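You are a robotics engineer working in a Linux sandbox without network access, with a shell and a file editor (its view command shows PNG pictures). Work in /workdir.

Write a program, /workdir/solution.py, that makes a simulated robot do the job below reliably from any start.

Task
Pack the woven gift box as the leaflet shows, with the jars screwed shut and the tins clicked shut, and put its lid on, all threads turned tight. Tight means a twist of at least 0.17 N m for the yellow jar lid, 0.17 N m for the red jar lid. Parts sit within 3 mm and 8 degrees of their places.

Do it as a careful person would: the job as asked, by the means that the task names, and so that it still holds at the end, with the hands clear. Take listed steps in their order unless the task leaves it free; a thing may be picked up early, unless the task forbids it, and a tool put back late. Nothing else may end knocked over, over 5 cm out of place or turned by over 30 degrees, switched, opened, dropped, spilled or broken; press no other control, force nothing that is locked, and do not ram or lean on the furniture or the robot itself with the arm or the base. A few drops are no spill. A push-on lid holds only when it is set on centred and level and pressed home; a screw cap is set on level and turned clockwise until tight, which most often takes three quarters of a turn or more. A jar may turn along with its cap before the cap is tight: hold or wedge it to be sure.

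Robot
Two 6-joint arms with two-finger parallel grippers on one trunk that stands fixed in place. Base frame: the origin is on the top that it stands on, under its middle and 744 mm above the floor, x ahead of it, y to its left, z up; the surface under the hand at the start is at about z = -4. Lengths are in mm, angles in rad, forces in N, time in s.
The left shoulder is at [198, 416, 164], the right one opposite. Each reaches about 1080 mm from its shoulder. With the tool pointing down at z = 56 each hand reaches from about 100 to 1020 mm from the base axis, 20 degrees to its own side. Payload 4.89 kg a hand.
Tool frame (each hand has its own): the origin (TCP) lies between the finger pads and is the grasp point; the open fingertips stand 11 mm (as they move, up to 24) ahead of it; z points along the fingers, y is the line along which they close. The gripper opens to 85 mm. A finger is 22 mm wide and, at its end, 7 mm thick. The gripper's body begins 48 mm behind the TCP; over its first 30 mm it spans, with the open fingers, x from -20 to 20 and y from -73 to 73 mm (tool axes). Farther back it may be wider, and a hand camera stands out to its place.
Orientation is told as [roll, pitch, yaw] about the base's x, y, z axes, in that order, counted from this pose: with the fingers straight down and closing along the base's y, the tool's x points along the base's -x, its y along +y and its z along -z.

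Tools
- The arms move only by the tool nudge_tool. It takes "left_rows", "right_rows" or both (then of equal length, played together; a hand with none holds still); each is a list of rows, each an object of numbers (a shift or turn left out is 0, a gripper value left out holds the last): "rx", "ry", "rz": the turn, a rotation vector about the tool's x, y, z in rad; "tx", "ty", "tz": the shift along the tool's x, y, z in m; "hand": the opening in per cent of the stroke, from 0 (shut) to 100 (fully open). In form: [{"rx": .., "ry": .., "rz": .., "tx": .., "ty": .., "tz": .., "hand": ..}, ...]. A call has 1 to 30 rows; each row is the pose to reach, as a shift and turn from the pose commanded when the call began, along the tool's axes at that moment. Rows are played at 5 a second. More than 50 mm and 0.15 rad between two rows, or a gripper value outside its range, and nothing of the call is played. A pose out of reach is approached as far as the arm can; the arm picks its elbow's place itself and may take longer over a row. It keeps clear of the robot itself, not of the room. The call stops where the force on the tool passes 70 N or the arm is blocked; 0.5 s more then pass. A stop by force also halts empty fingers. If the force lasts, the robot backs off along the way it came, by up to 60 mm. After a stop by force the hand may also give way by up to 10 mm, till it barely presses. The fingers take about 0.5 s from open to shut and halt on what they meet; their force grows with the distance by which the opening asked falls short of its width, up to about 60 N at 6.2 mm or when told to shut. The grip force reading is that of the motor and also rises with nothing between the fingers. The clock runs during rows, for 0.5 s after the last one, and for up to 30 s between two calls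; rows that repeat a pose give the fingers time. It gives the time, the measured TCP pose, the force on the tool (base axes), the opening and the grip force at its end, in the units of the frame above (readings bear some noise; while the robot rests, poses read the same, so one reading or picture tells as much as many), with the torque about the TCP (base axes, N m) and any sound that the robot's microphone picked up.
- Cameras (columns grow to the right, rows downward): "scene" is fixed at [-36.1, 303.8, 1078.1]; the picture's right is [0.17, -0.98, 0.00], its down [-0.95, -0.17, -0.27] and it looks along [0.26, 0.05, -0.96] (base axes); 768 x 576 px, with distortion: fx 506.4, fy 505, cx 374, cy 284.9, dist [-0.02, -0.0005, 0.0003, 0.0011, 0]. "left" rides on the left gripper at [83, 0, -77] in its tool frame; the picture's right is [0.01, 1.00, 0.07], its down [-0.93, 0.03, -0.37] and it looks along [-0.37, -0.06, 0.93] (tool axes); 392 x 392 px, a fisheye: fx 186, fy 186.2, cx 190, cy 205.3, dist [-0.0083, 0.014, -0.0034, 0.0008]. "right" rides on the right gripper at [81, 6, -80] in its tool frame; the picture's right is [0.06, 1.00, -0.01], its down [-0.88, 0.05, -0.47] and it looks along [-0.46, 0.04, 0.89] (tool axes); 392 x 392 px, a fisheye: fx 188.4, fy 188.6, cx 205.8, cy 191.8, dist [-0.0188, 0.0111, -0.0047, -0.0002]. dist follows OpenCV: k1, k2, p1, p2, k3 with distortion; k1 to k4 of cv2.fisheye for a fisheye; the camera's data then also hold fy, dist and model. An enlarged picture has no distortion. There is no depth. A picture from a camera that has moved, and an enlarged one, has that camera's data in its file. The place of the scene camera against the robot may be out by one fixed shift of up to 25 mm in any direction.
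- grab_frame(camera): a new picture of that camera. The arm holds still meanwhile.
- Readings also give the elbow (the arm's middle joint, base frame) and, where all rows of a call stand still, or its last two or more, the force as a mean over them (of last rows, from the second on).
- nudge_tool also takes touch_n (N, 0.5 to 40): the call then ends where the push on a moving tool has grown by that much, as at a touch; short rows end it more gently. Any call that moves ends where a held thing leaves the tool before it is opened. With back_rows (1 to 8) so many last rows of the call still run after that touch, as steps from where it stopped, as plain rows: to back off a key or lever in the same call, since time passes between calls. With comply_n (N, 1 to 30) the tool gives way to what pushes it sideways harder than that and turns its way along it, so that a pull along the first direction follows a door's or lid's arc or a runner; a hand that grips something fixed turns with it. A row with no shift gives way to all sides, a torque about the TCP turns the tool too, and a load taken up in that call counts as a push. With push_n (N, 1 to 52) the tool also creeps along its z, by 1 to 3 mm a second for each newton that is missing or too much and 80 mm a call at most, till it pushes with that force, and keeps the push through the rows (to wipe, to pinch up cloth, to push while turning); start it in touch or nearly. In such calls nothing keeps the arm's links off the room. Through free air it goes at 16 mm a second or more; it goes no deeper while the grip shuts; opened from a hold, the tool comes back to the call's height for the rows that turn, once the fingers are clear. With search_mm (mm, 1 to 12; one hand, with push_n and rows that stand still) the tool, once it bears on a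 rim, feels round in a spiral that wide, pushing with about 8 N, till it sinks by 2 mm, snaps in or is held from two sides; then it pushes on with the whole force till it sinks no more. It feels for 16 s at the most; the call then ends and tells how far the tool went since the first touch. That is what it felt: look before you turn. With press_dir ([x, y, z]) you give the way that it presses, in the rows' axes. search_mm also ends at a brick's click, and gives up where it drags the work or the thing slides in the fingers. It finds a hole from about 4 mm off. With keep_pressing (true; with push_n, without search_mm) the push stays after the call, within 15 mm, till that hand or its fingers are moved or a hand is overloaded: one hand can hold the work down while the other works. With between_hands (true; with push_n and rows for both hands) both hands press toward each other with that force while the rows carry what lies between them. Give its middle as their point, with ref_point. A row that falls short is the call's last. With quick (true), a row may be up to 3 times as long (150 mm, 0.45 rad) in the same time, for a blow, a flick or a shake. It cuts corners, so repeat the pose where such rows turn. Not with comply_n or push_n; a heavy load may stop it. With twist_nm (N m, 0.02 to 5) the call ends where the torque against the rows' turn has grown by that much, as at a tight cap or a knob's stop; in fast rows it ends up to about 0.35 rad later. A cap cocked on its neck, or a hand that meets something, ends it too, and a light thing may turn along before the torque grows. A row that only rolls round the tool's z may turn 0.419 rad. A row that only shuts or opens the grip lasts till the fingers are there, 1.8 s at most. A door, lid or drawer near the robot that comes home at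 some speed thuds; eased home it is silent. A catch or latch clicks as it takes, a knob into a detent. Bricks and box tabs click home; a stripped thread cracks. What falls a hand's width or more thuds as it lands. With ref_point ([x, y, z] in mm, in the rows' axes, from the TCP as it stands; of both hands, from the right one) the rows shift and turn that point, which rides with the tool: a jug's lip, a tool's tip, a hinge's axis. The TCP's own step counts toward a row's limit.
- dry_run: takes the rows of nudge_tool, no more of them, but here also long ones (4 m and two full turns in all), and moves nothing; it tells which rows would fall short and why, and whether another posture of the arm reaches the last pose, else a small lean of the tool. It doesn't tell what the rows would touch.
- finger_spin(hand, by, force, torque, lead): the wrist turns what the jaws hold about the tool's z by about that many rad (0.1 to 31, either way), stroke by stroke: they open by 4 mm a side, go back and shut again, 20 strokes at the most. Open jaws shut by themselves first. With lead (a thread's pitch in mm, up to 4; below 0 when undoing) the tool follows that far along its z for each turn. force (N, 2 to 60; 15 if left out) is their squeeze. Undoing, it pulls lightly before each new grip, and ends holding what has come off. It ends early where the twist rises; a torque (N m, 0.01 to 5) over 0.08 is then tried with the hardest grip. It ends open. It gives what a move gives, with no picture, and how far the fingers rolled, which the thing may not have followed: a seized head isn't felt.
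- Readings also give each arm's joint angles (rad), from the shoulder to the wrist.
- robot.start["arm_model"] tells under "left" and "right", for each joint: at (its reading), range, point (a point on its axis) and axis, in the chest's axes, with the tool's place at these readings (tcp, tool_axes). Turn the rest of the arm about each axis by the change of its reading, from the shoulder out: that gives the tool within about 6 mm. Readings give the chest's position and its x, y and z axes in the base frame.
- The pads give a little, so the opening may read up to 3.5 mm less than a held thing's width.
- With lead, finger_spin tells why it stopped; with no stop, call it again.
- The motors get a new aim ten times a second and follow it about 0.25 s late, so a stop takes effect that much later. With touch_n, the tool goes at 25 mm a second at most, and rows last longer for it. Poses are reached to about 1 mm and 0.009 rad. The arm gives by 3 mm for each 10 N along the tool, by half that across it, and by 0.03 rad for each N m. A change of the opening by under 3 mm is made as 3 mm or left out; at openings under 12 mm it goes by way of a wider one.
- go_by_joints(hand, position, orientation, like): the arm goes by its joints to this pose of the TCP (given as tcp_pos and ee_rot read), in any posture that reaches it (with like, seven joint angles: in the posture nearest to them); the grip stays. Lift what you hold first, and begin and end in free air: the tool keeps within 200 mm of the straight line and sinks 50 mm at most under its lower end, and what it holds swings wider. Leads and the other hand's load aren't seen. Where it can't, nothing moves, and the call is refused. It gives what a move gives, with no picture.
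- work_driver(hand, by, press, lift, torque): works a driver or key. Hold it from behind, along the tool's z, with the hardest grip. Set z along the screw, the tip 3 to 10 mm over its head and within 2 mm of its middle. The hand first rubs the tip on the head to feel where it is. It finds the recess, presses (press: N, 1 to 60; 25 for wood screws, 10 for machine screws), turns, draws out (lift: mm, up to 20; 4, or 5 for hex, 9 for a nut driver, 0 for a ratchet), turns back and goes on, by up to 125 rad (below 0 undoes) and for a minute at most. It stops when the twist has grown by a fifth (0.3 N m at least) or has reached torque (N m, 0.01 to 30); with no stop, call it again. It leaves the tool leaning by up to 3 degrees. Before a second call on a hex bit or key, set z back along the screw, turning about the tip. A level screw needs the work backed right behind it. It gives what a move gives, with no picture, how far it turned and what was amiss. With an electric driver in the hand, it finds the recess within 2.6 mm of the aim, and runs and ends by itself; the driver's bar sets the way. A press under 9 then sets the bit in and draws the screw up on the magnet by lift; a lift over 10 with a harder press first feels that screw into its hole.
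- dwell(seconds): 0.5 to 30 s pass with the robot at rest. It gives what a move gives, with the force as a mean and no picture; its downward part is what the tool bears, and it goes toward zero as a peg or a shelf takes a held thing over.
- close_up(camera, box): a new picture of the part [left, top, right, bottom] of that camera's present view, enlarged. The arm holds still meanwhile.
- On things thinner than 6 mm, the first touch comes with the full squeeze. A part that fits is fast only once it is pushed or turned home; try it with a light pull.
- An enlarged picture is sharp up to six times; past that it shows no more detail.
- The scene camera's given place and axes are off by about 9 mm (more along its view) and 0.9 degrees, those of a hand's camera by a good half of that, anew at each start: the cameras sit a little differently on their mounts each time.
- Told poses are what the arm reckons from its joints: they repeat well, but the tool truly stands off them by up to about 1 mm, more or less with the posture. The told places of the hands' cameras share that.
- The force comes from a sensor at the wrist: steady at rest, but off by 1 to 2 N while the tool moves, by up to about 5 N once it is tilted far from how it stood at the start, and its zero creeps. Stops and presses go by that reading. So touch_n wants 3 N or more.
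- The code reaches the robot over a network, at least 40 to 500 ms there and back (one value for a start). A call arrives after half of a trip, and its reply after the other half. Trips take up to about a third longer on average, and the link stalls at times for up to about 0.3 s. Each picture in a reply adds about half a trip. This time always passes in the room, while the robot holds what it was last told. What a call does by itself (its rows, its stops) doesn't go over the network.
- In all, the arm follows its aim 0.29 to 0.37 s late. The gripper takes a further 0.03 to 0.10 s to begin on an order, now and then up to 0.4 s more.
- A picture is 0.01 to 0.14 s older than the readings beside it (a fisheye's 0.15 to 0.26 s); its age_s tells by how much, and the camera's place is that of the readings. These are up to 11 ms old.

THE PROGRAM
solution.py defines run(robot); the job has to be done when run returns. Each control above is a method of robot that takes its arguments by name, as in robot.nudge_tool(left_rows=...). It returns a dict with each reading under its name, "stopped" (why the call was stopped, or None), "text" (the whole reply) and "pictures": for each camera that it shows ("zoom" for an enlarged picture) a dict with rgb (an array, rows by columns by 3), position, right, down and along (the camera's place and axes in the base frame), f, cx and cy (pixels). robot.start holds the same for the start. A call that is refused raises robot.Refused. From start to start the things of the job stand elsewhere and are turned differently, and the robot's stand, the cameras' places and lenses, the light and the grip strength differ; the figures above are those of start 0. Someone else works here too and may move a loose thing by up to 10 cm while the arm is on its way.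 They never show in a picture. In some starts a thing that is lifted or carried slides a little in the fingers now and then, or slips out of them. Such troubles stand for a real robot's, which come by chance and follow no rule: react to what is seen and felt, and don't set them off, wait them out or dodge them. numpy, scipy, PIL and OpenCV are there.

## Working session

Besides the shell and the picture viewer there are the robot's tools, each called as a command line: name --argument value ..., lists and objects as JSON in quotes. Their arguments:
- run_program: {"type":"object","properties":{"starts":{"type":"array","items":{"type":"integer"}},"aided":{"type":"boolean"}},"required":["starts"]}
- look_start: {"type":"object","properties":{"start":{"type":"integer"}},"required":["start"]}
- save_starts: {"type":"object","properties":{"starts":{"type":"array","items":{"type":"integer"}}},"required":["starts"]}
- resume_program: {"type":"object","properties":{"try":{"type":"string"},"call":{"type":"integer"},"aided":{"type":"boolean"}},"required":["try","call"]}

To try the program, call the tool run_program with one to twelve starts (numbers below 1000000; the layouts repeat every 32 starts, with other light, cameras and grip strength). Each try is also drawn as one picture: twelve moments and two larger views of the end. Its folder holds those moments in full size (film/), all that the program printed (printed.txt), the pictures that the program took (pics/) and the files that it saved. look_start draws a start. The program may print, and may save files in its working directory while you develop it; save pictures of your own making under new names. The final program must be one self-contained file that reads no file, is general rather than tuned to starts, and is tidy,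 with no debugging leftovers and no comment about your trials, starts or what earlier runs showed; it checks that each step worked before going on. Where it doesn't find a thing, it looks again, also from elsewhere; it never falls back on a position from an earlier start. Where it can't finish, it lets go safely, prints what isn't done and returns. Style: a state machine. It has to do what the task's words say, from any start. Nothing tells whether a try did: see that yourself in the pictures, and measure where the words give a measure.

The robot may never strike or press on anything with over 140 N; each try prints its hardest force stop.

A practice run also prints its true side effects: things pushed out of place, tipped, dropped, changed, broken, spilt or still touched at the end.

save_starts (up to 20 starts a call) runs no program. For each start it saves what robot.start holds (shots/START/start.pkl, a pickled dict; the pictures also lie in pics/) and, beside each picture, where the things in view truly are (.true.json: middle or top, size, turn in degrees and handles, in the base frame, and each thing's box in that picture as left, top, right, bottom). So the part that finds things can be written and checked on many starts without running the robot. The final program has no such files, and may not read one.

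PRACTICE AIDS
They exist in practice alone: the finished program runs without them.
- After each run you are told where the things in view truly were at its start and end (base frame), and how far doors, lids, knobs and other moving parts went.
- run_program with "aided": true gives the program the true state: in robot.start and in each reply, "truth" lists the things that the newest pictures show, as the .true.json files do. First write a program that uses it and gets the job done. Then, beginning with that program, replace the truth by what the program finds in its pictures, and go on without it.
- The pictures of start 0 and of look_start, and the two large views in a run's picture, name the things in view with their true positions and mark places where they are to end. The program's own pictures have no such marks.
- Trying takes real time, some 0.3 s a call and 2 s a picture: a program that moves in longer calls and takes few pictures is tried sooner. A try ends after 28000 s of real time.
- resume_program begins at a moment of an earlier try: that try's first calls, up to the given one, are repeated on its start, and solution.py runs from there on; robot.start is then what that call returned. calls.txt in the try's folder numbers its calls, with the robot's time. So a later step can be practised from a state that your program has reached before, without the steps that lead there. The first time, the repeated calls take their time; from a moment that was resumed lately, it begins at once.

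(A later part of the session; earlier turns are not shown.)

```bash
cd /workdir && cat dev/src/85_hold.py dev/src/90_packer.py
```

```text
# ---------------------------------------------------------------- working with a held thing

SEATED = 2.5                  # a thing that touches down within this of its height is home
DIP = 4.2                     # by which a divider's first corner goes ahead of its middle
CAP_SINKS = 4.0               # a centred cap goes at least this far over its neck before it touches
SNUG, TIGHT, TIGHT_ENOUGH = 0.09, 0.26, 0.2       # twists in N m


class Hold:
    """A thing in a hand, how it sits there, and what the hand can do with it."""

    def __init__(self, bench, grasp, thing):
        self.bench, self.rig, self.grasp, self.arm = bench, bench.rig, grasp, grasp.arm
        self.thing = bench.held = thing
        self.origin = thing.pose
        self.first_grip = Pose(self.arm.pose.to_local(thing.pose.pos) * [1, 0, 1], grasp.local.rot.T)
        self.set_grip(self.first_grip)
        self.first_shift = None
        self.misses = 0

    @property
    def pose(self):
        return self.arm.pose @ self.grip

    @property
    def firm(self):
        """Whether the fingers press on something as wide as the thing."""
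        width = self.grasp.width
        return max(width - 4, 1.0) < self.arm.opening < width + 1.8 and self.arm.squeeze > 1

    def tool_for(self, pose):
        return pose @ self.grip.inverse()

    def height_over(self, pose):
        return self.pose.pos[2] - pose.pos[2]

    def seen_shift(self):
        """How far the thing is seen to sit off its first place in the fingers; None if it is not seen."""
        thing, tool = self.thing, self.arm.pose
        thing.pose = tool @ self.first_grip
        pictures, screens = [self.bench.photo(self.arm, thing, 10)], self.bench.screens(thing)
        shifts = lattice(6 * tool.rot[:, 0], 10 * tool.rot[:, 2], 0.6) + 3 * tool.rot[:, 2]
        pose = search_edges(pictures, thing.shape.edges, thing.pose, thing.scale, shifts, [0 * UP],
                            0.5, screens)
        fit = fit_edges(pictures, thing.shape.edges, pose, thing.scale,
                        freedoms((1, 1, 2), axes=tool.rot), screens=screens)
        if fit.support < LEAST_SUPPORT:
            return None
        return (fit.pose.pos - thing.pose.pos) @ tool.rot * [1, 0, 1]

    def check_grip(self):
        """Feels whether the thing is still held; a cap has to sit true, so it is also looked at."""
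        if not self.firm:
            raise Slipped(f"the fingers do not hold the {self.thing.name}")
        if self.thing.shape not in CAPS or self.grasp.local.lean > 0.1:
            return
        shift = self.seen_shift()
        if self.first_shift is None:
            self.first_shift = np.zeros(3) if shift is None or norm(shift) > 2.5 else shift
        elif shift is None:
            raise Askew(f"the {self.thing.name} does not sit right in the fingers")
        else:
            slide = shift - self.first_shift
            self.set_grip(self.first_grip.shifted(slide * (np.abs(slide) > 1.3)))

    def set_grip(self, grip):
        self.grip = grip
        self.arm.load = placed_balls(self.thing.shape.balls() * self.thing.scale, *grip)

    def raise_to(self, z):
        """Lifts the thing's foot to this height, gently at first."""
        start = self.arm.aim
        rise = z - (start @ self.grip).pos[2]
        if rise > 0:
            self.rig.move(self.arm, start.shifted(rise * UP), step=15)

    def hover(self, target, z):
        """Brings the thing over its target, with its foot at this height."""
        self.bench.go(self.arm, self.tool_for(target.at_height(z)), then=[self.tool_for(target)], rest=3)

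    def lower(self, target, force=4.0, step=3.0):
        """Goes down until the thing touches; returns how far over the target that is."""
        self.rig.move(self.arm, self.tool_for(target).at_height(self.arm.aim.pos[2]))
        self.rig.feel(self.arm, self.tool_for(target.shifted(-7 * UP)), force, step)
        return self.height_over(target)

    def put_down(self, target):
        """Sets the thing on the table. If nothing touches there, the fingers are as near to it."""
        self.hover(target, target.pos[2] + 30)
        self.rig.feel(self.arm, self.tool_for(target.shifted(-3 * UP)), 4)
        if self.height_over(target) > 22:
            self.arm.barred.append(self.tool_for(target))
            raise Setback(f"the {self.thing.name} met something over the table")

    def press(self, *forces):
        """Pushes the thing down with these forces in turn, and eases off."""
        self.rig.bear(self.arm, self.arm.pose, forces)
        self.rig.ease_off(self.arm)

    def slot_in(self, target):
        """Dips one corner of a divider into the box, leads it to the wall, and levels it.

        The other corner first touches the rim, which tells how deep the divider sits in the fingers.
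        """
        rig, arm, axes = self.rig, self.arm, self.tool_for(target).rot
        tilt = DIP / (self.thing.shape.half[0] * self.thing.scale)
        leeway = 1.5 * self.misses

        def pose(along, up, angle):
            place = target.pos + along * axes[:, 0] + (up + (RIM - FLOOR) * self.thing.scale) * UP
            return self.tool_for(Pose(place, turn(-angle * axes[:, 1]) @ target.rot))

        rig.move(arm, pose(-4 - leeway, 16, tilt))
        if not rig.feel(arm, pose(-4 - leeway, -DIP - 7, tilt), 3, 1.5):
            raise Setback("the divider did not touch the box's rim")
        self.set_grip(self.grip.shifted((arm.pose.pos[2] - pose(0, -DIP, tilt).pos[2]) * UP))
        rig.move(arm, pose(-4 - leeway, 0, tilt), step=2)
        rig.move(arm, pose(1.2 + leeway, 0, tilt), step=2)
        if rig.feel(arm, pose(0.4 + leeway, -7, 0), 4, 1.5):
            raise Setback("the divider's end met the box")
        return self.lower(target.shifted((0.4 + leeway) * axes[:, 0]), 6)

    def set_on_neck(self, target):
        """Sets a cap over its neck; where it lands on the rim, tries a little to each side."""
        on_rim = self.thing.host.summit[2] - target.pos[2]
        for shift in [np.zeros(3)] + [1.3 * heading(angle) for angle in np.arange(5) * 0.8 * np.pi]:
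            if self.lower(target.shifted(shift), step=1.5) < on_rim - CAP_SINKS:
                return
            self.rig.move(self.arm, self.arm.aim.shifted(3 * UP))
        raise Setback(f"the {self.thing.name} does not go over its neck")

    def run_down(self):
        """Turns a cap onto its thread, as far as the wrist goes or until it is snug."""
        room = self.rig.wrist_room(self.arm, self.arm.aim, -1, self.bench.packing())
        self.rig.twist(self.arm, (12, 12), SNUG, room, 0.14)

    def let_go(self):
        """Opens only a little, so that the thing stays put, and draws the fingers off it."""
        self.thing.pose = self.pose.at_rest()
        self.bench.held, self.arm.load = None, NO_LOAD
        self.rig.grip(self.arm, max(self.arm.opening, self.grasp.width, 9) + RELEASE_GAP)
        self.rig.back_out(self.arm, self.arm.aim.ahead(-self.grasp.depth - 25), 8)


def take(bench, grasp, thing):
    """Looks at a thing from two places, and closes the fingers on it."""
    rig, arm, yaw = bench.rig, grasp.arm, grasp.tool(thing.pose).yaw
    height = max(thing.summit[2] + 140 + 0.8 * thing.shape.half[0], bench.table + 215)

    def approach():
        bench.go(arm, grasp.before(thing.pose), then=[grasp.tool(thing.pose)], rest=3)

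    rig.grip(arm, grasp.width + grasp.gap)
    if grasp.local.lean > 0.1:
        bench.inspect(arm, [thing], yaw, height)
        approach()
    else:
        bench.view(arm, thing.summit, at_height(thing.summit, height), yaw)
        pictures = [bench.photo(arm, thing)]
        bench.measure(pictures, thing)
        approach()
        bench.measure(pictures + [bench.photo(arm, thing)], thing, doubt=4)
    tool = grasp.tool(thing.pose)
    rig.move(arm, tool.ahead(-grasp.depth - 6), step=10)
    if rig.feel(arm, tool, 6, 4):
        raise Setback(f"the fingers met something at the {thing.name}")
    if thing.shape is CARTON:
        rig.pinch(arm, grasp.width)
    else:
        rig.grip(arm, max(grasp.width - thing.shape.squeeze, 0))
    return Hold(bench, grasp, thing)


# ---------------------------------------------------------------- fastening a lid that has been set on

def touch_lid(bench, arm, lid, wind_back=False):
    """Sets both fingertips on a lid, near its edge: so they push without relying on their grip."""
    rig, vessel, opening = bench.rig, lid.host, lid.width - 12

    def tool(yaw):
        return Pose.down(vessel.summit + tip_ahead(opening) * UP, yaw)

    yaws = vessel.shape.turns()
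    yaw = yaws[rig.strain(arm, [tool(yaw) for yaw in yaws], ignore=bench.packing()).argmin()]
    if wind_back:
        yaw += rig.wrist_room(arm, tool(yaw), 1, bench.packing())
    if not is_covered(bench.inspect(arm, [vessel], yaw, vessel.summit[2] + 150)[vessel], vessel):
        vessel.cover(None)
        raise Missing(lid)
    bench.go(arm, tool(yaw).shifted(25 * UP), then=[tool(yaw)], opening=opening, rest=2)
    if not rig.feel(arm, tool(yaw).shifted(-4 * UP), 4):
        raise Setback(f"the fingertips missed the {lid.name}")


def tighten(bench, arm, lid, attempt):
    """Turns a cap tight while the push on it wedges the jar against the box's floor."""
    rig = bench.rig
    touch_lid(bench, arm, lid, wind_back=True)
    room = rig.wrist_room(arm, arm.aim, -1, bench.packing())
    if not rig.twist(arm, (18, 36, 52, 52), max(TIGHT - 0.02 * attempt, TIGHT_ENOUGH), room, 0.06):
        raise Setback(f"the {lid.name} still turns")


def click_shut(bench, arm, lid):
    """Presses a push-on lid harder and harder until it has snapped."""
    rig = bench.rig
    touch_lid(bench, arm, lid)
    line = arm.pose
    for force in (15, 26, 36, 45, 52, 52):
        rig.bear(arm, line, [force])
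        if rig.heard("snap", "click") and force > 20:
            break
    rig.ease_off(arm)
    if not rig.heard("snap", "click"):
        raise Setback(f"the {lid.name} did not click")


# ---------------------------------------------------------------- the job

def plan_steps(things, cells):
    """Gives each part its place, and lists the parts in the leaflet's order."""
    steps = []

    def add(name, host, position, yaw=0.0):
        things[name].host, things[name].seat = things[host], Pose.upright(position, yaw)
        steps.append(things[name])

    add("long divider", "box", FLOOR * UP)
    add("first short divider", "box", [-CELL[0] / 2, 0, FLOOR], np.pi / 2)
    add("second short divider", "box", [CELL[0] / 2, 0, FLOOR], np.pi / 2)
    vessels = {"yellow": "yellow jar", "red": "red jar", "green": "green tin", "blue": "blue tin"}
    for colour, name in vessels.items():
        add(name, "box", at_height(CELL * cells[colour], FLOOR))
    for colour, name in vessels.items():
        add(colour + " lid", name, (SHUT_JAR.height - JAR_LID.height) * UP)
    for colour in ("purple", "white"):
        add(colour + " carton", "box", at_height(CELL * cells[colour], FLOOR))
    add("woven lid", "box", LEDGE * UP)
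    return steps


class State(Enum):
    CHOOSE = auto()
    SURVEY = auto()
    SEARCH = auto()
    CALIBRATE = auto()
    READ_LEAFLET = auto()
    GRASP = auto()
    CARRY = auto()
    SET_DOWN = auto()
    SLOT_IN = auto()
    SET_LID_ON = auto()
    FASTEN = auto()
    PUT_ASIDE = auto()
    CHECK = auto()
    RECOVER = auto()
    FINISH = auto()
    END = auto()


CENTRED, CENTRED_ENOUGH, ALIGNED = 1.7, 2.5, np.radians(4)
MOST_SETBACKS = 14            # for each thing


class Packer:
    """The state machine. Each state is a method of its name that returns the next state."""

    def __init__(self, robot):
        self.rig = Rig(robot)
        self.bench = Bench(self.rig)
        self.arm = self.rig.arms[0]
        self.steps = []
        self.thing = self.grasp_plan = self.hold = self.target = self.sought = self.setback = None
        self.aside = self.reviewed = False
        self.unchecked = []
        self.setbacks, self.searches, self.corrections = Counter(), Counter(), Counter()

    def run(self):
        state = State.CHOOSE
        while state is not State.END:
            try:
                state = getattr(self, state.name.lower())()
            except Setback as setback:
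                print(f"{state.name}: {setback}")
                self.setback = setback
                self.setbacks[self.thing] += 1
                state = State.RECOVER if self.setbacks[self.thing] <= MOST_SETBACKS else State.FINISH

    def survey(self):
        bench = self.bench
        bench.survey(self.setbacks[None])
        bench.take_stock([bench.things["woven lid"], bench.box, bench.leaflet])
        return State.CHOOSE

    def choose(self):
        """Decides from what is known what has to be done next."""
        bench = self.bench
        for arm in self.rig.arms:
            self.rig.unfold(arm)
        if not bench.ground:
            return State.SURVEY
        for thing in (bench.box, bench.leaflet):
            if not thing.pose:
                return self.seek(thing)
        if not bench.calibrated:
            self.arm = min(self.rig.arms, key=lambda arm: abs(arm.polar(Pose.down(bench.box.pose.pos, 0))[1] - 500))
            return State.CALIBRATE
        if not self.steps:
            return State.READ_LEAFLET
        if self.hold:
            return State.PUT_ASIDE if self.aside else State.CARRY
        if self.unchecked:
            return State.CHECK
        self.thing = next((thing for thing in self.steps if not thing.packed), None)
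        if not self.thing:
            return State.FINISH
        if self.thing.merged:
            return State.FASTEN
        if not self.thing.pose:
            return self.seek(self.thing)
        if self.thing.shape is WOVEN_LID and not self.reviewed:
            self.reviewed = True
            self.unchecked = [thing for thing in bench.contents() if thing not in bench.dividers]
            return State.CHECK
        self.grasp_plan, self.aside = choose_grasp(bench, self.thing, self.arm)
        self.arm = self.grasp_plan.arm
        return State.GRASP if self.aside or self.arm in bench.calibrated else State.CALIBRATE

    def seek(self, thing):
        self.sought = thing
        return State.SEARCH

    def search(self):
        thing = self.sought
        self.searches[thing] += 1
        if not self.bench.search(self.arm, thing, self.searches[thing] - 1):
            raise Missing(thing)
        if thing.host and not thing.near_place:
            thing.packed = False
            self.unchecked = [other for other in self.unchecked if other is not thing]
            self.aside = True
        return State.CHOOSE

    def calibrate(self):
        """The small things are looked for once the box has told their size and the table's height."""
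        bench = self.bench
        bench.sweep(self.arm)
        if len(bench.calibrated) == 1:
            bench.take_stock([thing for thing in bench.things.values() if thing.shape in LYING])
            bench.take_stock([bench.holder])
            bench.map_room()
        return State.CHOOSE

    def read_leaflet(self):
        """The box is packed as the leaflet shows it to someone who faces both."""
        box, leaflet = self.bench.box, self.bench.leaflet
        self.arm = sorted(self.rig.arms, key=lambda arm: norm(arm.base - leaflet.pose.pos))[self.setbacks[None] % 2]
        cells = self.bench.read_leaflet(self.arm)
        if box.pose.rot[:, 0] @ leaflet.pose.rot[:, 0] < 0:
            box.pose = box.pose.turned(np.pi)
        self.steps = plan_steps(self.bench.things, cells)
        self.arm = self.bench.calibrated[0]
        return State.CHOOSE

    def grasp(self):
        thing = self.thing
        thing.failed.append((self.arm, self.grasp_plan.tool(thing.pose)))
        self.hold = take(self.bench, self.grasp_plan, thing)
        self.hold.check_grip()
        thing.failed.clear()
        self.searches.clear()
        if thing.host is self.bench.box and thing.near_place and self.bench.measured_by is self.arm:
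            if thing not in self.bench.dividers and abs(thing.misplacement()[1]) < SEATED:
                turns = [thing.place.turned(angle) for angle in thing.shape.turns()]
                self.target = min(turns, key=lambda pose: abs(wrap(pose.bearing - thing.pose.bearing)))
                self.hold.raise_to(self.target.pos[2] + 3)
                return State.SET_DOWN
        return State.CHOOSE

    def clearance(self):
        """The height at which a thing's foot passes over the box and what is in it."""
        return max(thing.summit[2] for thing in self.bench.packing()) + 16

    def carry(self):
        bench, hold, thing = self.bench, self.hold, self.thing
        hold.raise_to(self.clearance())
        tool = hold.tool_for(easiest_turn(bench, hold.grasp, thing, thing.place)[1])
        if thing.shape is JAR_LID:
            tool = tool.turned(self.rig.wrist_room(self.arm, tool, 1, bench.packing()))
        lens = hold.grip.pos[2] - bench.cameras[self.arm].mount.pos[2]
        height = max(self.clearance() + lens + 10, thing.host.summit[2] + 110 + thing.host.shape.half[0])
        bench.inspect(self.arm, [thing.host], tool.yaw, height, 60.0 * (thing.shape is WOVEN_LID))
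        spin = (tool @ hold.grip).bearing - thing.place.bearing
        self.target = thing.place.turned(spin - (thing.shape.period and wrap(spin, thing.shape.period)))
        hold.hover(self.target, self.clearance())
        hold.check_grip()
        if thing in bench.dividers:
            return State.SLOT_IN
        return State.SET_DOWN if thing.host is bench.box else State.SET_LID_ON

    def settle(self, height, entry, home):
        """Presses down what has entered its seat, and lets go of it if it then seems to be home."""
        if height < entry:
            self.hold.press(12)
        if SEATED < self.hold.height_over(self.target) < entry:
            self.hold.press(15, 30)
        return self.release(home)

    def slot_in(self):
        return self.settle(self.hold.slot_in(self.target), 18, SEATED)

    def set_down(self):
        """What has slid in the fingers touches down early; its true height is seen afterwards."""
        height = self.hold.lower(self.target)
        return self.settle(height, 11, 11) if self.thing.shape is WOVEN_LID else self.release(15)

    def set_lid_on(self):
        """Starts a lid on its vessel; from then on the two are one thing."""
        hold, lid, vessel = self.hold, self.thing, self.thing.host
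        self.rig.sounds.clear()
        hold.set_on_neck(self.target)
        if lid.shape is JAR_LID:
            hold.run_down()
        else:
            hold.press(10)
        vessel.pose = vessel.pose._replace(pos=at_height(hold.pose.pos, vessel.pose.pos[2]))
        vessel.cover(lid)
        self.let_go()
        return State.FASTEN

    def fasten(self):
        lid, vessel = self.thing, self.thing.host
        if lid.shape is JAR_LID:
            tighten(self.bench, self.arm, lid, self.setbacks[lid])
        else:
            click_shut(self.bench, self.arm, lid)
        lid.packed, self.unchecked = True, [vessel]
        self.rig.move(self.arm, self.arm.aim.shifted(35 * UP), step=8)
        return State.CHECK

    def release(self, home):
        height = self.hold.height_over(self.target)
        if height > home:
            raise Setback(f"the {self.thing.name} stopped {height:.0f} mm short of its place")
        self.unchecked = [self.thing]
        self.reviewed &= self.thing.shape is WOVEN_LID
        self.let_go()
        return State.CHECK

    def let_go(self):
        hold, self.hold = self.hold, None
        if hold:
            hold.let_go()

    def put_aside(self):
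        """Sets the held thing on the table, to be taken anew; a divider goes back where it stood."""
        hold, thing = self.hold, self.thing
        hold.raise_to(self.clearance())
        hold.put_down(hold.origin if thing.shape in DIVIDERS else resting_place(self.bench, hold.grasp, thing))
        self.let_go()
        return State.CHOOSE

    def check(self):
        """Looks whether what was set down stands in its place."""
        bench, things = self.bench, self.unchecked
        covered = things[0].shape is WOVEN_LID
        bench.inspect(self.arm, things if covered else [bench.box] + things, self.arm.pose.yaw,
                      bench.table + (320 if covered else 260))
        for thing in things:
            sideways, upward, yaw = thing.misplacement()
            limit = CENTRED if self.corrections[thing] < 2 and thing.shape.half[0] < 30 else CENTRED_ENOUGH
            thing.packed = sideways < limit + 3 * covered and abs(upward) < SEATED and yaw < ALIGNED
            self.corrections[thing] += not thing.packed
        self.unchecked = []
        return State.CHOOSE if max(self.corrections.values()) < 8 else State.FINISH

    def recover(self):
        """Gets the hand out of trouble after a setback."""
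        rig, arm, hold, setback = self.rig, self.arm, self.hold, self.setback
        if hold and (isinstance(setback, Slipped) or not hold.firm):
            self.let_go()
            self.thing.pose = hold.origin._replace(pos=at_height(self.thing.pose.pos, hold.origin.pos[2]))
        elif hold:
            hold.misses += not isinstance(setback, Missing)
            self.aside |= hold.misses > 2 or isinstance(setback, Askew)
            rig.back_out(arm, arm.aim.shifted(max(self.clearance() - hold.pose.pos[2], 0) * UP), 15)
        elif arm.pose.pos[2] < self.bench.table + 125:
            rig.back_out(arm, arm.aim.ahead(-40), 10)
        if isinstance(setback, Missing):
            if setback.thing.pose:
                setback.thing.refuted.append(setback.thing.pose.pos)
            return self.seek(setback.thing)
        return State.CHOOSE

    def finish(self):
        """Lets go of whatever is still held, takes the hands clear and tells what is not done."""
        actions = [self.put_aside, self.set_down_here] + [partial(self.bench.park, arm) for arm in (
            self.arm, self.rig.other(self.arm))]
        for action in actions[0 if self.hold else 2:]:
            try:
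                action()
            except Setback as setback:
                print(f"FINISH: {setback}")
        left = [thing.name for thing in self.steps if not thing.packed] if self.steps else ["everything"]
        print("Not done: " + ", ".join(left) + "." if left else "The box is packed and its lid is on.")
        return State.END

    def set_down_here(self):
        if self.hold:
            self.rig.feel(self.arm, self.hold.tool_for(self.hold.pose.at_height(self.bench.table - 3)), 4)
            self.let_go()


def run(robot):
    Packer(robot).run()
```

```bash
cd /workdir && cat dev/src/10_head.py dev/src/20_arms.py
```

```text
"""Packs the woven gift box as its leaflet shows.

Lengths are in mm, angles in rad, forces in N, all in the base frame unless said otherwise.
"""
import itertools
from collections import Counter, namedtuple
from contextlib import suppress
from dataclasses import dataclass, field, replace
from enum import Enum, auto
from functools import cached_property, partial

import cv2
import numpy as np
from scipy import ndimage
from scipy.optimize import least_squares, linear_sum_assignment
from scipy.sparse import coo_matrix
from scipy.sparse.csgraph import connected_components
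from scipy.spatial import ConvexHull
from scipy.spatial.transform import Rotation


class Setback(Exception):
    """A step did not work out; it may be tried again."""


class Slipped(Setback):
    """The held thing has left the fingers."""


class Askew(Setback):
    """The held thing has to be set down and taken anew."""


class Missing(Setback):
    """A thing is not where it was last seen."""

    def __init__(self, thing, sign="is not where it was last seen"):
        super().__init__(f"the {thing.name} {sign}")
        self.thing = thing


# ---------------------------------------------------------------- geometry

UP = np.array([0.0, 0.0, 1.0])
FINGERS_DOWN = np.diag([-1.0, 1.0, -1.0])


def norm(v):
    return np.linalg.norm(v, axis=-1)


def unit(v):
    return v / (norm(v)[..., None] + 1e-12)


def wrap(angle, period=2 * np.pi):
    return (angle + period / 2) % period - period / 2


def heading(yaw):
    return np.stack([np.cos(yaw), np.sin(yaw), np.zeros_like(yaw)], -1)


def turn(rotvec):
    return Rotation.from_rotvec(rotvec).as_matrix()


def turn_vector(matrix):
    return Rotation.from_matrix(matrix).as_rotvec()


def at_height(point, z):
    return np.array([point[0], point[1], z], float)


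class Pose(namedtuple("Pose", "pos rot")):
    """A place and three axes."""

    @staticmethod
    def down(pos, yaw, lean=0.0):
        """The tool pointing down, its fingertips swung ahead by lean."""
        return Pose(np.array(pos, float), turn(UP * yaw) @ turn([0, -lean, 0]) @ FINGERS_DOWN)

    @staticmethod
    def upright(pos, yaw=0.0):
        return Pose(np.array(pos, float), turn(UP * yaw))

    @staticmethod
    def tipped(pos, yaw, tips):
        """A thing that has been tipped over toward yaw so many times."""
        return Pose(np.array(pos, float), turn(UP * yaw) @ turn([0, tips * np.pi / 2, 0]))

    def __matmul__(self, inner):
        return Pose(self.to_base(inner.pos), self.rot @ inner.rot)

    def inverse(self):
        return Pose(-self.pos @ self.rot, self.rot.T)

    def shifted(self, shift):
        return Pose(self.pos + shift, self.rot)

    def at_height(self, z):
        return Pose(at_height(self.pos, z), self.rot)

    def turned(self, yaw):
        return Pose(self.pos, turn(UP * yaw) @ self.rot)

    def to_base(self, points):
        return self.pos + np.asarray(points) @ self.rot.T

    def to_local(self, points):
        return (np.asarray(points) - self.pos) @ self.rot

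    def ahead(self, distance):
        return self.shifted(distance * self.rot[:, 2])

    def apart(self, other):
        """The distance to another pose, with a turn counted as at the rim of the gripper."""
        return norm(self.pos - other.pos) + 50 * norm(turn_vector(self.rot.T @ other.rot))

    @property
    def tips(self):
        """0 for a thing that stands, 1 for one on its side, 2 for one upside down."""
        return 1 - round(self.rot[2, 2])

    def at_rest(self):
        """The nearest pose in which a thing rests on level ground."""
        ahead = self.rot @ turn([0, -self.tips * np.pi / 2, 0])[:, 0]
        return Pose.tipped(self.pos, np.arctan2(ahead[1], ahead[0]), self.tips)

    @property
    def lean(self):
        """The angle between the z axis and the vertical."""
        return np.arccos(min(abs(self.rot[2, 2]), 1.0))

    @property
    def bearing(self):
        """Where the x axis points, seen from above."""
        return np.arctan2(self.rot[1, 0], self.rot[0, 0])

    def split(self):
        """The tool's orientation as a yaw followed by a lean about a level axis."""
        x, y, z, w = Rotation.from_matrix(self.rot @ FINGERS_DOWN).as_quat()
        yaw = wrap(2 * np.arctan2(z, w))
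        return yaw, turn_vector(turn(-UP * yaw) @ self.rot @ FINGERS_DOWN)

    @property
    def yaw(self):
        return self.split()[0]


# ---------------------------------------------------------------- the arms' shape

SHOULDER_HEIGHT, UPPER_ARM, FOREARM = 164.0, 425.0, 392.0
WRIST_ASIDE, WRIST_AHEAD, TOOL_LENGTH = 134.0, 100.0, 242.0
JOINT_LOW = np.array([-2.92, -1.60, 0.22, -1.10, 0.25, -3.00])
JOINT_HIGH = np.array([2.92, 1.90, 2.82, 4.70, 2.90, 3.00])
LEAST_REACH = 80.0            # of the wrist; nearer to its foot the arm may flip over backward
STROKE = 85.0
WRIST_GIVE = 3.0e-4           # rad for each N that the tool pushes down
NO_LOAD = np.zeros((0, 4))
LINK_RADII = np.array([66.0, 66.0, 50.0, 64.0, 44.0, 44.0, 44.0, 43.0])
LINK_BALLS = (4, 5, 11, 4, 12, 6, 5, 7)
TRUNK = (np.array([[0, 0, 0], [50, 0, 96], [-3, 0, 100]], float),
         np.array([[0, 0, 20], [-85, 0, 90], [-230, 0, 1000]], float),
         np.array([54.0, 34.0, 26.0]))


def tip_ahead(opening):
    """How far the fingertips stand ahead of the TCP at this opening."""
    return np.sqrt(57.0 ** 2 - (opening / 2 - 6) ** 2) - 33.0


def wrist_reach(joints):
    """How far the wrist stands ahead of the shoulder."""
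    shoulder, elbow, wrist = (joints[..., i] for i in (1, 2, 3))
    return (UPPER_ARM * np.sin(shoulder) + FOREARM * np.sin(shoulder + elbow)
            + WRIST_AHEAD * np.cos(shoulder + elbow - wrist))


def hand_balls(opening):
    """Balls (x, y, z, radius in the tool frame) that cover the gripper and its camera."""
    tip, half = tip_ahead(opening), opening / 2
    finger = [(x, half + 3.5, tip - back, 4.5) for x in (-7, 0, 7) for back in (4, 14, 28)]
    finger += [(x, half + 8, tip - back, 6.5) for x in (-3, 3) for back in (12, 22, 32)]
    finger += [(0, half + 11, tip - 50, 14), (0, half + 22, tip - 54, 14),
               (0, 33 + 0.6 * half, tip - 76, 17), (0, 46 + 0.3 * half, tip - 96, 17),
               (0, 12, -68, 22), (-43, 7, -93, 18), (-43, 7, -113, 18)]
    balls = np.array(finger, float)
    return np.vstack([balls, balls * [1, -1, 1, 1], [(80, 0, -98, 27), (52, 0, -118, 14)]])


def capsule_gaps(balls, starts, ends, radii):
    """The gap between each ball and each capsule; leading axes broadcast."""
    axis = (ends - starts)[..., None, :, :]
    rel = balls[..., :, None, :3] - starts[..., None, :, :]
    along = np.clip((rel * axis).sum(-1) / (axis * axis).sum(-1), 0, 1)
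    return norm(rel - along[..., None] * axis) - radii - balls[..., :, None, 3]


@dataclass
class Block:
    """An obstacle: a box with these half sizes, or an upright cylinder."""
    pose: Pose
    half: np.ndarray
    round: bool = False

    @staticmethod
    def standing(centre, yaw, half_x, half_y, top, round=False):
        pose = Pose(at_height(centre, top - 500), turn(UP * yaw))
        return Block(pose, np.array([half_x, half_y, 500.0]), round)

    def gaps(self, balls):
        local = np.abs(self.pose.to_local(balls[..., :3]))
        if self.round:
            out = np.stack([norm(local[..., :2]), local[..., 2]], -1) - self.half[1:]
        else:
            out = local - self.half
        return norm(np.maximum(out, 0)) + np.minimum(out.max(-1), 0) - balls[..., 3]


class Arm:
    """One arm: its last readings, the pose it was told to hold, and its kinematics."""

    def __init__(self, side, start):
        self.side = side
        self.mirror = 1.0 if side == "right" else -1.0
        self.base = np.array([60.0, -420.0 * self.mirror, 0.0])
        self.read(start)
        self.aim = self.pose
        self.aim_samples = [1, 1]
        self.load = NO_LOAD
        self.barred = []          # poses that it has failed to get to

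    def read(self, reply):
        side = self.side
        rot = Rotation.from_euler("xyz", reply[side + "_ee_rot"]).as_matrix() @ FINGERS_DOWN
        self.pose = Pose(np.array(reply[side + "_tcp_pos"], float), rot)
        self.joints = np.delete(reply[side + "_joint angles"], 2)
        self.opening = reply[side + "_grip_width"]
        self.squeeze = reply[side + "_gripper_force"]
        self.force = np.array(reply.get(side + "_mean force", reply[side + "_contact_force"]))
        self.torque = np.array(reply[side + "_ft_torque"])

    def solve(self, pos, rot):
        """The joint angles, elbow up, for poses; nan where they are out of reach."""
        flip = np.array([1.0, self.mirror, 1.0])
        tool_x, tool_z = rot[..., 0] * flip, rot[..., 2] * flip
        wrist = (pos - self.base) * flip - TOOL_LENGTH * tool_z - SHOULDER_HEIGHT * UP
        with np.errstate(invalid="ignore"):
            swing = (np.arctan2(wrist[..., 1], wrist[..., 0])
                     - np.arcsin(WRIST_ASIDE / norm(wrist[..., :2])))
            ahead, aside = heading(swing), heading(swing + np.pi / 2)
            bend = np.arccos((tool_z * aside).sum(-1))
            pitch = np.arctan2(-(tool_z * ahead).sum(-1), -tool_z[..., 2])
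            out = (wrist * ahead).sum(-1) - WRIST_AHEAD * np.cos(pitch)
            rise = wrist[..., 2] + WRIST_AHEAD * np.sin(pitch)
            elbow = np.arccos((out ** 2 + rise ** 2 - UPPER_ARM ** 2 - FOREARM ** 2)
                              / (2 * UPPER_ARM * FOREARM))
        shoulder = np.arctan2(out, rise) - np.arctan2(FOREARM * np.sin(elbow),
                                                      UPPER_ARM + FOREARM * np.cos(elbow))
        back = np.sin(pitch)[..., None] * UP - np.cos(pitch)[..., None] * ahead
        roll = np.arctan2((tool_x * np.cross(tool_z, back)).sum(-1), (tool_x * back).sum(-1))
        joints = np.stack([wrap(swing), shoulder, elbow, shoulder + elbow - pitch, bend, roll], -1)
        within = ((joints >= JOINT_LOW) & (joints <= JOINT_HIGH)).all(-1) & (wrist_reach(joints) > LEAST_REACH)
        return np.where(within[..., None], joints, np.nan)

    @property
    def in_posture(self):
        """Whether the arm stands as solve has it: elbow up, the wrist ahead and not flipped."""
        beyond = self.joints - np.clip(self.joints, JOINT_LOW, JOINT_HIGH)
        return wrist_reach(self.joints) > 0 and np.abs(beyond).max() < 0.15

    def links(self, joints):
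        """The ends of the capsules that cover the arm, from its foot to the gripper's body."""
        swing, shoulder, elbow, wrist, bend = (joints[..., i, None] for i in range(5))
        ahead = heading(self.mirror * swing[..., 0])
        aside = heading(self.mirror * (swing[..., 0] + np.pi / 2))

        def tipped(angle):
            return np.sin(angle) * ahead + np.cos(angle) * UP

        pitch = shoulder + elbow - wrist
        outward = tipped(pitch + np.pi / 2)
        tool_z = np.cos(bend) * aside - np.sin(bend) * tipped(pitch)
        foot = np.broadcast_to(self.base, ahead.shape)
        top = foot + SHOULDER_HEIGHT * UP
        knee = top + UPPER_ARM * tipped(shoulder)
        first = knee + FOREARM * tipped(shoulder + elbow)
        second = first + WRIST_ASIDE * aside
        third = second + WRIST_AHEAD * outward
        starts = [foot, top, top + 138 * aside, knee + 152 * aside, knee + 7 * aside,
                  first - 12 * aside, second - 18 * outward, third - 18 * tool_z]
        ends = [top + 10 * UP, top + 152 * aside, knee + 138 * aside, knee + 7 * aside,
                first + 7 * aside, second, third, third + 125 * tool_z]
        return np.stack(starts, -2), np.stack(ends, -2)

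    def link_balls(self, joints, first=0):
        """Balls that cover the links from the given one outward."""
        starts, ends = self.links(joints)
        link = np.repeat(np.arange(len(LINK_BALLS)), LINK_BALLS)
        share = np.concatenate([np.linspace(0, 1, n) for n in LINK_BALLS])[link >= first, None]
        link = link[link >= first]
        centres = starts[..., link, :] * (1 - share) + ends[..., link, :] * share
        radii = np.broadcast_to(LINK_RADII[link, None], centres.shape[:-1] + (1,))
        return np.concatenate([centres, radii], -1)

    def polar(self, pose):
        """A pose as the arm's swing, its reach, the height and the tool's yaw against the arm."""
        rel = (pose.pos - self.base) * [1, self.mirror, 1]
        reach = np.sqrt(max(rel[0] ** 2 + rel[1] ** 2 - WRIST_ASIDE ** 2, 1.0))
        swing = wrap(np.arctan2(rel[1], rel[0]) - np.arctan2(WRIST_ASIDE, reach))
        return np.array([swing, reach, rel[2], wrap(pose.yaw - self.mirror * swing)])

    def polar_point(self, swing, reach, height):
        rel = np.asarray(reach)[..., None] * heading(swing) + WRIST_ASIDE * heading(swing + np.pi / 2)
        return self.base + rel * [1, self.mirror, 1] + np.asarray(height)[..., None] * UP


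def placed_balls(balls, pos, rot):
    """Balls of the tool frame in the base frame, for one pose or many."""
    centres = pos[..., None, :] + np.einsum("...ij,mj->...mi", rot, balls[:, :3])
    return np.concatenate([centres, np.broadcast_to(balls[:, 3:], centres.shape[:-1] + (1,))], -1)


def stacked(poses):
    return np.array([p.pos for p in poses]), np.array([p.rot for p in poses])


def eased(steps):
    """Shares of a way that start and end slowly, none longer than 1 / steps."""
    count = int(np.ceil(steps)) + (2 if steps > 0.4 else 1)
    lengths = np.minimum(1.0, 0.5 * np.minimum(np.arange(1, count + 1), np.arange(count, 0, -1)))
    return np.cumsum(lengths) / lengths.sum()


def straight(start, goal, step=44.0):
    """Poses along the straight way to goal."""
    shift, spin = goal.pos - start.pos, turn_vector(goal.rot @ start.rot.T)
    return [Pose(start.pos + share * shift, turn(share * spin) @ start.rot)
            for share in eased(max(norm(shift) / step, norm(spin) / 0.13))]


def swept(arm, start, goal, summit, bulge=0.0):
    """Poses along a way that swings round the arm's foot, at least this high and further out by bulge."""
    a, b = arm.polar(start), arm.polar(goal)
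    for polar, pose in ((a, start), (b, goal)):
        roll = np.nan_to_num(arm.solve(*pose)[5], nan=-arm.mirror * polar[3])
        polar[3] = wrap(polar[3] + arm.mirror * roll) - arm.mirror * roll
    leans = start.split()[1], goal.split()[1]
    misses = start.pos - arm.polar_point(*a[:3]), goal.pos - arm.polar_point(*b[:3])

    def poses(share):
        s = share[:, None]
        swing, reach, height, yaw = (a + s * (b - a)).T
        arch = np.sin(np.pi * share)
        height = height + np.maximum(summit - height, 0) * np.minimum(1, 1.5 * arch)
        pos = arm.polar_point(swing, reach + bulge * arch, height)
        rot = (turn((yaw + arm.mirror * swing)[:, None] * UP)
               @ turn(leans[0] + s * (leans[1] - leans[0])) @ FINGERS_DOWN)
        return pos + misses[0] + s * (misses[1] - misses[0]), rot

    fine = np.linspace(0, 1, 60)
    pos, rot = poses(fine)
    spins = norm(turn_vector(rot[1:] @ rot[:-1].transpose(0, 2, 1)))
< truncated lines 366-409 >
...ps to the arm itself and to each obstacle; -inf out of reach."""
        pos, rot = stacked(poses)
        joints = arm.solve(pos, rot)
        reached = ~np.isnan(joints[:, 0])
        blocks = self.obstacles(ignore)
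        gaps = np.full((len(poses), 3 + len(blocks)), -np.inf)
        if not reached.any():
            return gaps
        joints = joints[reached]
        tool = np.vstack([hand_balls(arm.opening if opening is None else opening),
                          arm.load if load is None else load])
        hand = placed_balls(tool, pos[reached], rot[reached])
        balls = np.concatenate([hand, arm.link_balls(joints, 2)], 1)
        starts, ends = arm.links(joints)
        wrist = np.concatenate([hand, arm.link_balls(joints, 5)], 1)
        found = [capsule_gaps(balls, *TRUNK).min((1, 2)),
                 capsule_gaps(wrist, starts[:, :3], ends[:, :3], LINK_RADII[:3]).min((1, 2)) - 8,
                 capsule_gaps(hand, starts[:, 4:5], ends[:, 4:5], LINK_RADII[4:5]).min((1, 2)) - 8]
        gaps[reached] = np.stack(found + [block.gaps(balls).min(1) for block in blocks], 1)
        return gaps

    def own_gaps(self, arm, poses, **how):
        return self.each_gap(arm, poses, **how).min(1)

    def strain(self, arm, poses, least=0.0, **how):
        """How cramped each pose is: near 0 with room all round, inf where it cannot be taken."""
        gaps = self.each_gap(arm, poses, **how)
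        gaps[:, :3] = (gaps[:, :3] - 6) / 2
        free = (gaps[:, :3].min(1) > 0) & (gaps[:, 3:].min(1) > least)
        pos, rot = stacked(poses)
        joints = arm.solve(pos, rot)
        spare = np.nan_to_num(np.minimum(joints - JOINT_LOW, JOINT_HIGH - joints))
        wrist = np.concatenate([placed_balls(hand_balls(0.0), pos, rot), arm.link_balls(joints, 5)], 1)
        to_other = (norm((wrist[..., :3] - self.other(arm).base)[..., :2]) - wrist[..., 3]).min(1)
        strain = (np.exp(-np.maximum(gaps, -20) / 6).sum(1) + np.exp(-spare / 0.1).sum(1)
                  + np.exp((150 - to_other) / 35) + np.exp((LEAST_REACH - wrist_reach(joints)) / 15))
        for barred in arm.barred:
            strain += (np.exp(-norm(pos - barred.pos) / 60)
                       + [3 * np.exp(-barred.apart(pose) / 40) for pose in poses])
        return np.where(free, strain, np.inf)

    def can_make_way(self, arm, poses):
        """Whether the other arm can wait somewhere while this one takes these poses."""
        return any(self.mutual_gaps(arm, poses, park).min() > CLOSEST + 4
                   for park in [None] + self.parks(self.other(arm)))

    def mutual_gaps(self, arm, poses, other_pose=None):
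        """For each pose the gap to the other arm, as it stands or at the given pose."""
        other = self.other(arm)
        other_joints = other.joints if other_pose is None else other.solve(*other_pose)
        other_hand = placed_balls(np.vstack([hand_balls(other.opening), other.load]),
                                  *(other_pose or other.pose))
        pos, rot = stacked(poses)
        balls = np.concatenate([placed_balls(np.vstack([hand_balls(arm.opening), arm.load]), pos, rot),
                                arm.link_balls(arm.solve(pos, rot), 1)], 1)
        links = capsule_gaps(balls, *other.links(other_joints), LINK_RADII).min((1, 2))
        hands = norm(balls[..., None, :3] - other_hand[:, :3]) - balls[..., None, 3] - other_hand[:, 3]
        return np.nan_to_num(np.minimum(links, hands.min((1, 2))) - 8, nan=-np.inf)

    def gaps(self, arm, poses, other_pose=None, **how):
        return np.minimum(self.own_gaps(arm, poses, **how), self.mutual_gaps(arm, poses, other_pose) - CLOSEST)

    def parks(self, arm):
        """Poses in which an idle arm may wait, the nearest first."""
        here = arm.polar(arm.pose)[0]
        order = sorted(PARKS, key=lambda park: abs(park[0] - here) + park[2] / 200)
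        return [Pose.down(arm.polar_point(*park), arm.mirror * park[0]) for park in order]

    def plan(self, arm, goal, height, other_pose=None):
        """A way to goal that swings over at this height or more; None if there is none."""
        start = arm.aim
        ends = self.gaps(arm, [start, goal], other_pose)
        if ends[1] < -25:
            return None
        best, room = (-np.inf, None), min(15.0 + 5 * len(arm.barred), 35)
        for rise, bulge in itertools.product((0, 30, 60, 110, 190), (0, 70, -70, 160)):
            first, last = (end.at_height(max(end.pos[2], min(start.pos[2], goal.pos[2]) + rise))
                           for end in (start, goal))
            way = ((straight(start, first) if first.pos[2] > start.pos[2] else [])
                   + swept(arm, first, last, height, bulge)
                   + (straight(last, goal) if last.pos[2] > goal.pos[2] else []))
            places, gaps = stacked(way)[0][:, :2], self.gaps(arm, way, other_pose)
            wanted = np.minimum.reduce([np.full(len(way), room)] + [
                max(gap, -300) - 3 + 0.05 * norm(places - end.pos[:2]) for gap, end in zip(ends, (start, goal))])
            spare = (gaps - wanted).min()
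            if spare >= 0:
                return way
            if spare > best[0] and (gaps > np.minimum(wanted, 2)).all():
                best = (spare, way)
        return best[1]

    def plan_both(self, arm, goal, height, then):
        """A way for the other arm to make room, which may be empty, and then one to goal; or None."""
        other = self.other(arm)
        options = [(min(self.mutual_gaps(arm, [goal, *then], park).min(), ROOMY), park)
                   for park in [None] + self.parks(other)]
        for gap, park in sorted(options, key=lambda option: -np.round(option[0] / 5)):
            if gap < CLOSEST or park and self.mutual_gaps(arm, [arm.aim], park)[0] < CLOSEST:
                continue
            way = self.plan(arm, goal, height, park)
            aside = self.plan(other, park, CRUISE) if way and park else []
            if way and aside is not None:
                return aside, way
        return None

    # -- motion

    def follow(self, arm, poses, opening=None, rest=0, **options):
        """Plays poses as rows. Returns why that was stopped, or None."""
        poses = list(poses) + [poses[-1]] * rest
        while poses:
            part, poses, start = poses[:30], poses[30:], arm.aim
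            rows = []
            for pose in part:
                values = np.r_[start.to_local(pose.pos) / 1000, turn_vector(start.rot.T @ pose.rot)]
                rows.append(dict(zip(("tx", "ty", "tz", "rx", "ry", "rz"), values.tolist())))
                if opening is not None:
                    rows[-1]["hand"] = float(np.clip(100 * opening / STROKE, 0, 100))
            stopped = self.call("nudge_tool", **{arm.side + "_rows": rows}, **options)["stopped"]
            if stopped:
                self.forget_aim(arm)
                if "left the tool" not in stopped:
                    return stopped
                if len(arm.load):
                    raise Slipped("it slipped out of the fingers")
                poses = part[np.argmin([pose.apart(arm.aim) for pose in part]):] + poses
            elif "push_n" in options:
                crept = part[-1].to_local(arm.pose.pos - 0.4 * arm.force)[2]
                arm.aim = part[-1].ahead(crept)
            else:
                self.update_aim(arm, start, part[-1])
                if norm(arm.pose.pos - part[-1].pos) > 8:
                    return "the rows fell short"
        return None

    @staticmethod
    def forget_aim(arm):
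        """Takes the commanded pose anew from the readings and from how the arm gives."""
        give = arm.pose.rot @ ((arm.force @ arm.pose.rot) * [0.15, 0.15, 0.3])
        arm.aim = arm.pose.shifted(-give if norm(arm.force) > 3 else 0.0)
        arm.aim_samples = [1, 1]

    @staticmethod
    def update_aim(arm, start, goal):
        """Readings scatter round the commanded pose, so their running mean tells it best."""
        shift, spin = norm(goal.pos - start.pos), norm(turn_vector(start.rot.T @ goal.rot))
        misses = [arm.pose.pos - goal.pos, turn_vector(arm.pose.rot @ goal.rot.T)]
        if shift > 120:
            arm.aim_samples[0] = min(arm.aim_samples[0], 2)
        for i, (moved, scatter) in enumerate(((shift > 1.5, 1.3), (spin > 0.02, 0.014))):
            if norm(arm.force) > 6:
                misses[i] = np.zeros(3)
            elif np.abs(misses[i]).max() > scatter:
                arm.aim_samples[i] = 1
            elif moved:
                arm.aim_samples[i] = min(arm.aim_samples[i] + 1, 12)
                misses[i] /= arm.aim_samples[i]
            else:
                misses[i] = np.zeros(3)
        arm.aim = Pose(goal.pos + misses[0], turn(misses[1]) @ goal.rot)

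    def arrive(self, arm, way, **how):
        """Follows a way through free air and checks that its end was reached."""
        stopped = self.follow(arm, way, **how)
        miss = turn_vector(arm.pose.rot @ way[-1].rot.T)
        if stopped or norm(arm.pose.pos - way[-1].pos) > 6 or norm(miss) > 0.04:
            arm.barred.append(way[-1])
            raise Setback(f"the {arm.side} arm fell short of {np.round(way[-1].pos)} ({stopped})")

    def move(self, arm, goal, step=44.0, **how):
        self.arrive(arm, straight(arm.aim, goal, step), **how)

    def travel(self, arm, goal, height, then=(), **how):
        """Goes to goal over the things on the table, with room for the poses that are to follow."""
        other = self.other(arm)
        if np.isnan(arm.solve(*goal)[0]):
            raise Setback(f"the {arm.side} arm does not reach {np.round(goal.pos)}")
        ways = self.plan_both(arm, goal, height, then)
        for remedy, moved in ((self.edge_away, arm), (self.edge_away, other), (self.withdraw, arm)):
            if not ways:
                remedy(moved)
                ways = self.plan_both(arm, goal, min(height, goal.pos[2]), then)
        if not ways:
            arm.barred.append(goal)
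            raise Setback(f"the {arm.side} arm has no free way to {np.round(goal.pos)}")
        if ways[0]:
            self.arrive(other, ways[0])
        self.arrive(arm, ways[1], **how)

    def back_out(self, arm, goal, step):
        """Goes straight to goal; if the arm is in its own way there, gets some room instead."""
        try:
            self.move(arm, goal, step)
        except Slipped:
            raise
        except Setback:
            self.edge_away(arm)

    def edge_away(self, arm):
        """Works an arm out of a tight spot, each step the one that gains the most room."""
        steps = [(18 * unit(np.array(shift)), 0.1 * spin)
                 for *shift, spin in itertools.product((0, 1, -1), repeat=4)]
        way = [arm.aim]
        for _ in range(14):
            options = [way[-1].shifted(shift).turned(spin) for shift, spin in steps]
            gaps = self.gaps(arm, options)
            if gaps[0] > ROOMY or gaps.max() < gaps[0] + 1:
                break
            way.append(options[gaps.argmax()])
        self.arrive(arm, way)

    def withdraw(self, arm):
        """Takes an arm back to its own side, so that the other one is free to move."""
        way = next(filter(None, (self.plan(arm, park, arm.aim.pos[2]) for park in self.parks(arm))), None)
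        if way:
            self.arrive(arm, way)

    def feel(self, arm, goal, force, step=3.0):
        """Creeps toward goal; True if something was touched on the way."""
        return self.follow(arm, straight(arm.aim, goal, step), touch_n=force) is not None

    def bear(self, arm, line, forces):
        """Pushes down with each force in turn. That bends the wrist, so it is steered back onto line."""
        ahead = heading(arm.mirror * arm.joints[0])
        for force in forces:
            bend = WRIST_GIVE * (force - arm.force[2])
            bent = Pose(arm.pose.pos + bend * TOOL_LENGTH * ahead,
                        turn(bend * np.cross(ahead, UP)) @ arm.pose.rot)
            miss = bent.inverse() @ line
            goal = arm.aim @ Pose(miss.pos * [1, 1, 0], turn(turn_vector(miss.rot) * [1, 1, 0]))
            stopped = self.follow(arm, straight(arm.aim, goal, 1.0), rest=4, push_n=force)
            if stopped or line.to_local(arm.pose.pos)[2] > 20:
                raise Setback(f"the push did not take ({stopped})")

    def ease_off(self, arm):
        """Takes the load off a tool that pushes, without moving it."""
        self.follow(arm, straight(arm.aim, arm.pose, 4.0), rest=1)

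    def wrist_room(self, arm, tool, way, ignore):
        """How far the hand can turn from this pose: 1 counter-clockwise, -1 clockwise."""
        angles = np.arange(0, 6.3, 0.1)
        poses = [tool.turned(way * angle) for angle in angles]
        gaps = self.gaps(arm, poses, load=NO_LOAD, ignore=ignore)
        return angles[max(np.argmin(gaps > min(gaps[0] - 2, 10)) - 1, 0)]

    def twist(self, arm, forces, limit, angle, pace):
        """Bears down and turns clockwise by up to angle; True if the twist reached limit."""
        count = int(angle / pace) + 1
        self.bear(arm, arm.pose, forces)
        slack = arm.torque[2]
        for part in np.array_split(np.full(count, angle / count), count // 27 + 1):
            rows = [arm.aim @ Pose.upright([0, 0, 0], turned) for turned in np.cumsum(part)]
            stopped = self.follow(arm, rows, rest=2, push_n=forces[-1],
                                  twist_nm=max(limit - (arm.torque[2] - slack), 0.03))
            if stopped and "torque" in stopped:
                return True
            if stopped:
                raise Setback(f"the turn was stopped ({stopped})")
        self.ease_off(arm)
        return False

    def grip(self, arm, opening):
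        self.follow(arm, [arm.aim], opening=opening, rest=2)

    def pinch(self, arm, width):
        """Closes on a frail thing from close by, each time a little further, until it is just held."""
        squeeze = 1.1
        while squeeze < 4.5:
            self.grip(arm, width + 3)
            self.grip(arm, width - squeeze)
            if arm.squeeze > 2.7:
                return
            squeeze += 0.3 if arm.squeeze < 0.7 else 0.07

    def unfold(self, arm):
        """Brings an arm that stands in another posture into the one that is planned with."""
        for park in self.parks(arm):
            if arm.in_posture:
                return
            self.follow(arm, straight(arm.aim, arm.aim.at_height(max(arm.aim.pos[2], CRUISE))))
            orientation = Rotation.from_matrix(park.rot @ FINGERS_DOWN).as_euler("xyz")
            with suppress(Setback):
                self.call("go_by_joints", hand=arm.side, position=park.pos.tolist(),
                          orientation=orientation.tolist(), like=np.insert(arm.solve(*park), 2, 0.0).tolist())
                self.forget_aim(arm)
        raise Setback(f"the {arm.side} arm cannot be brought into its working posture")
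```

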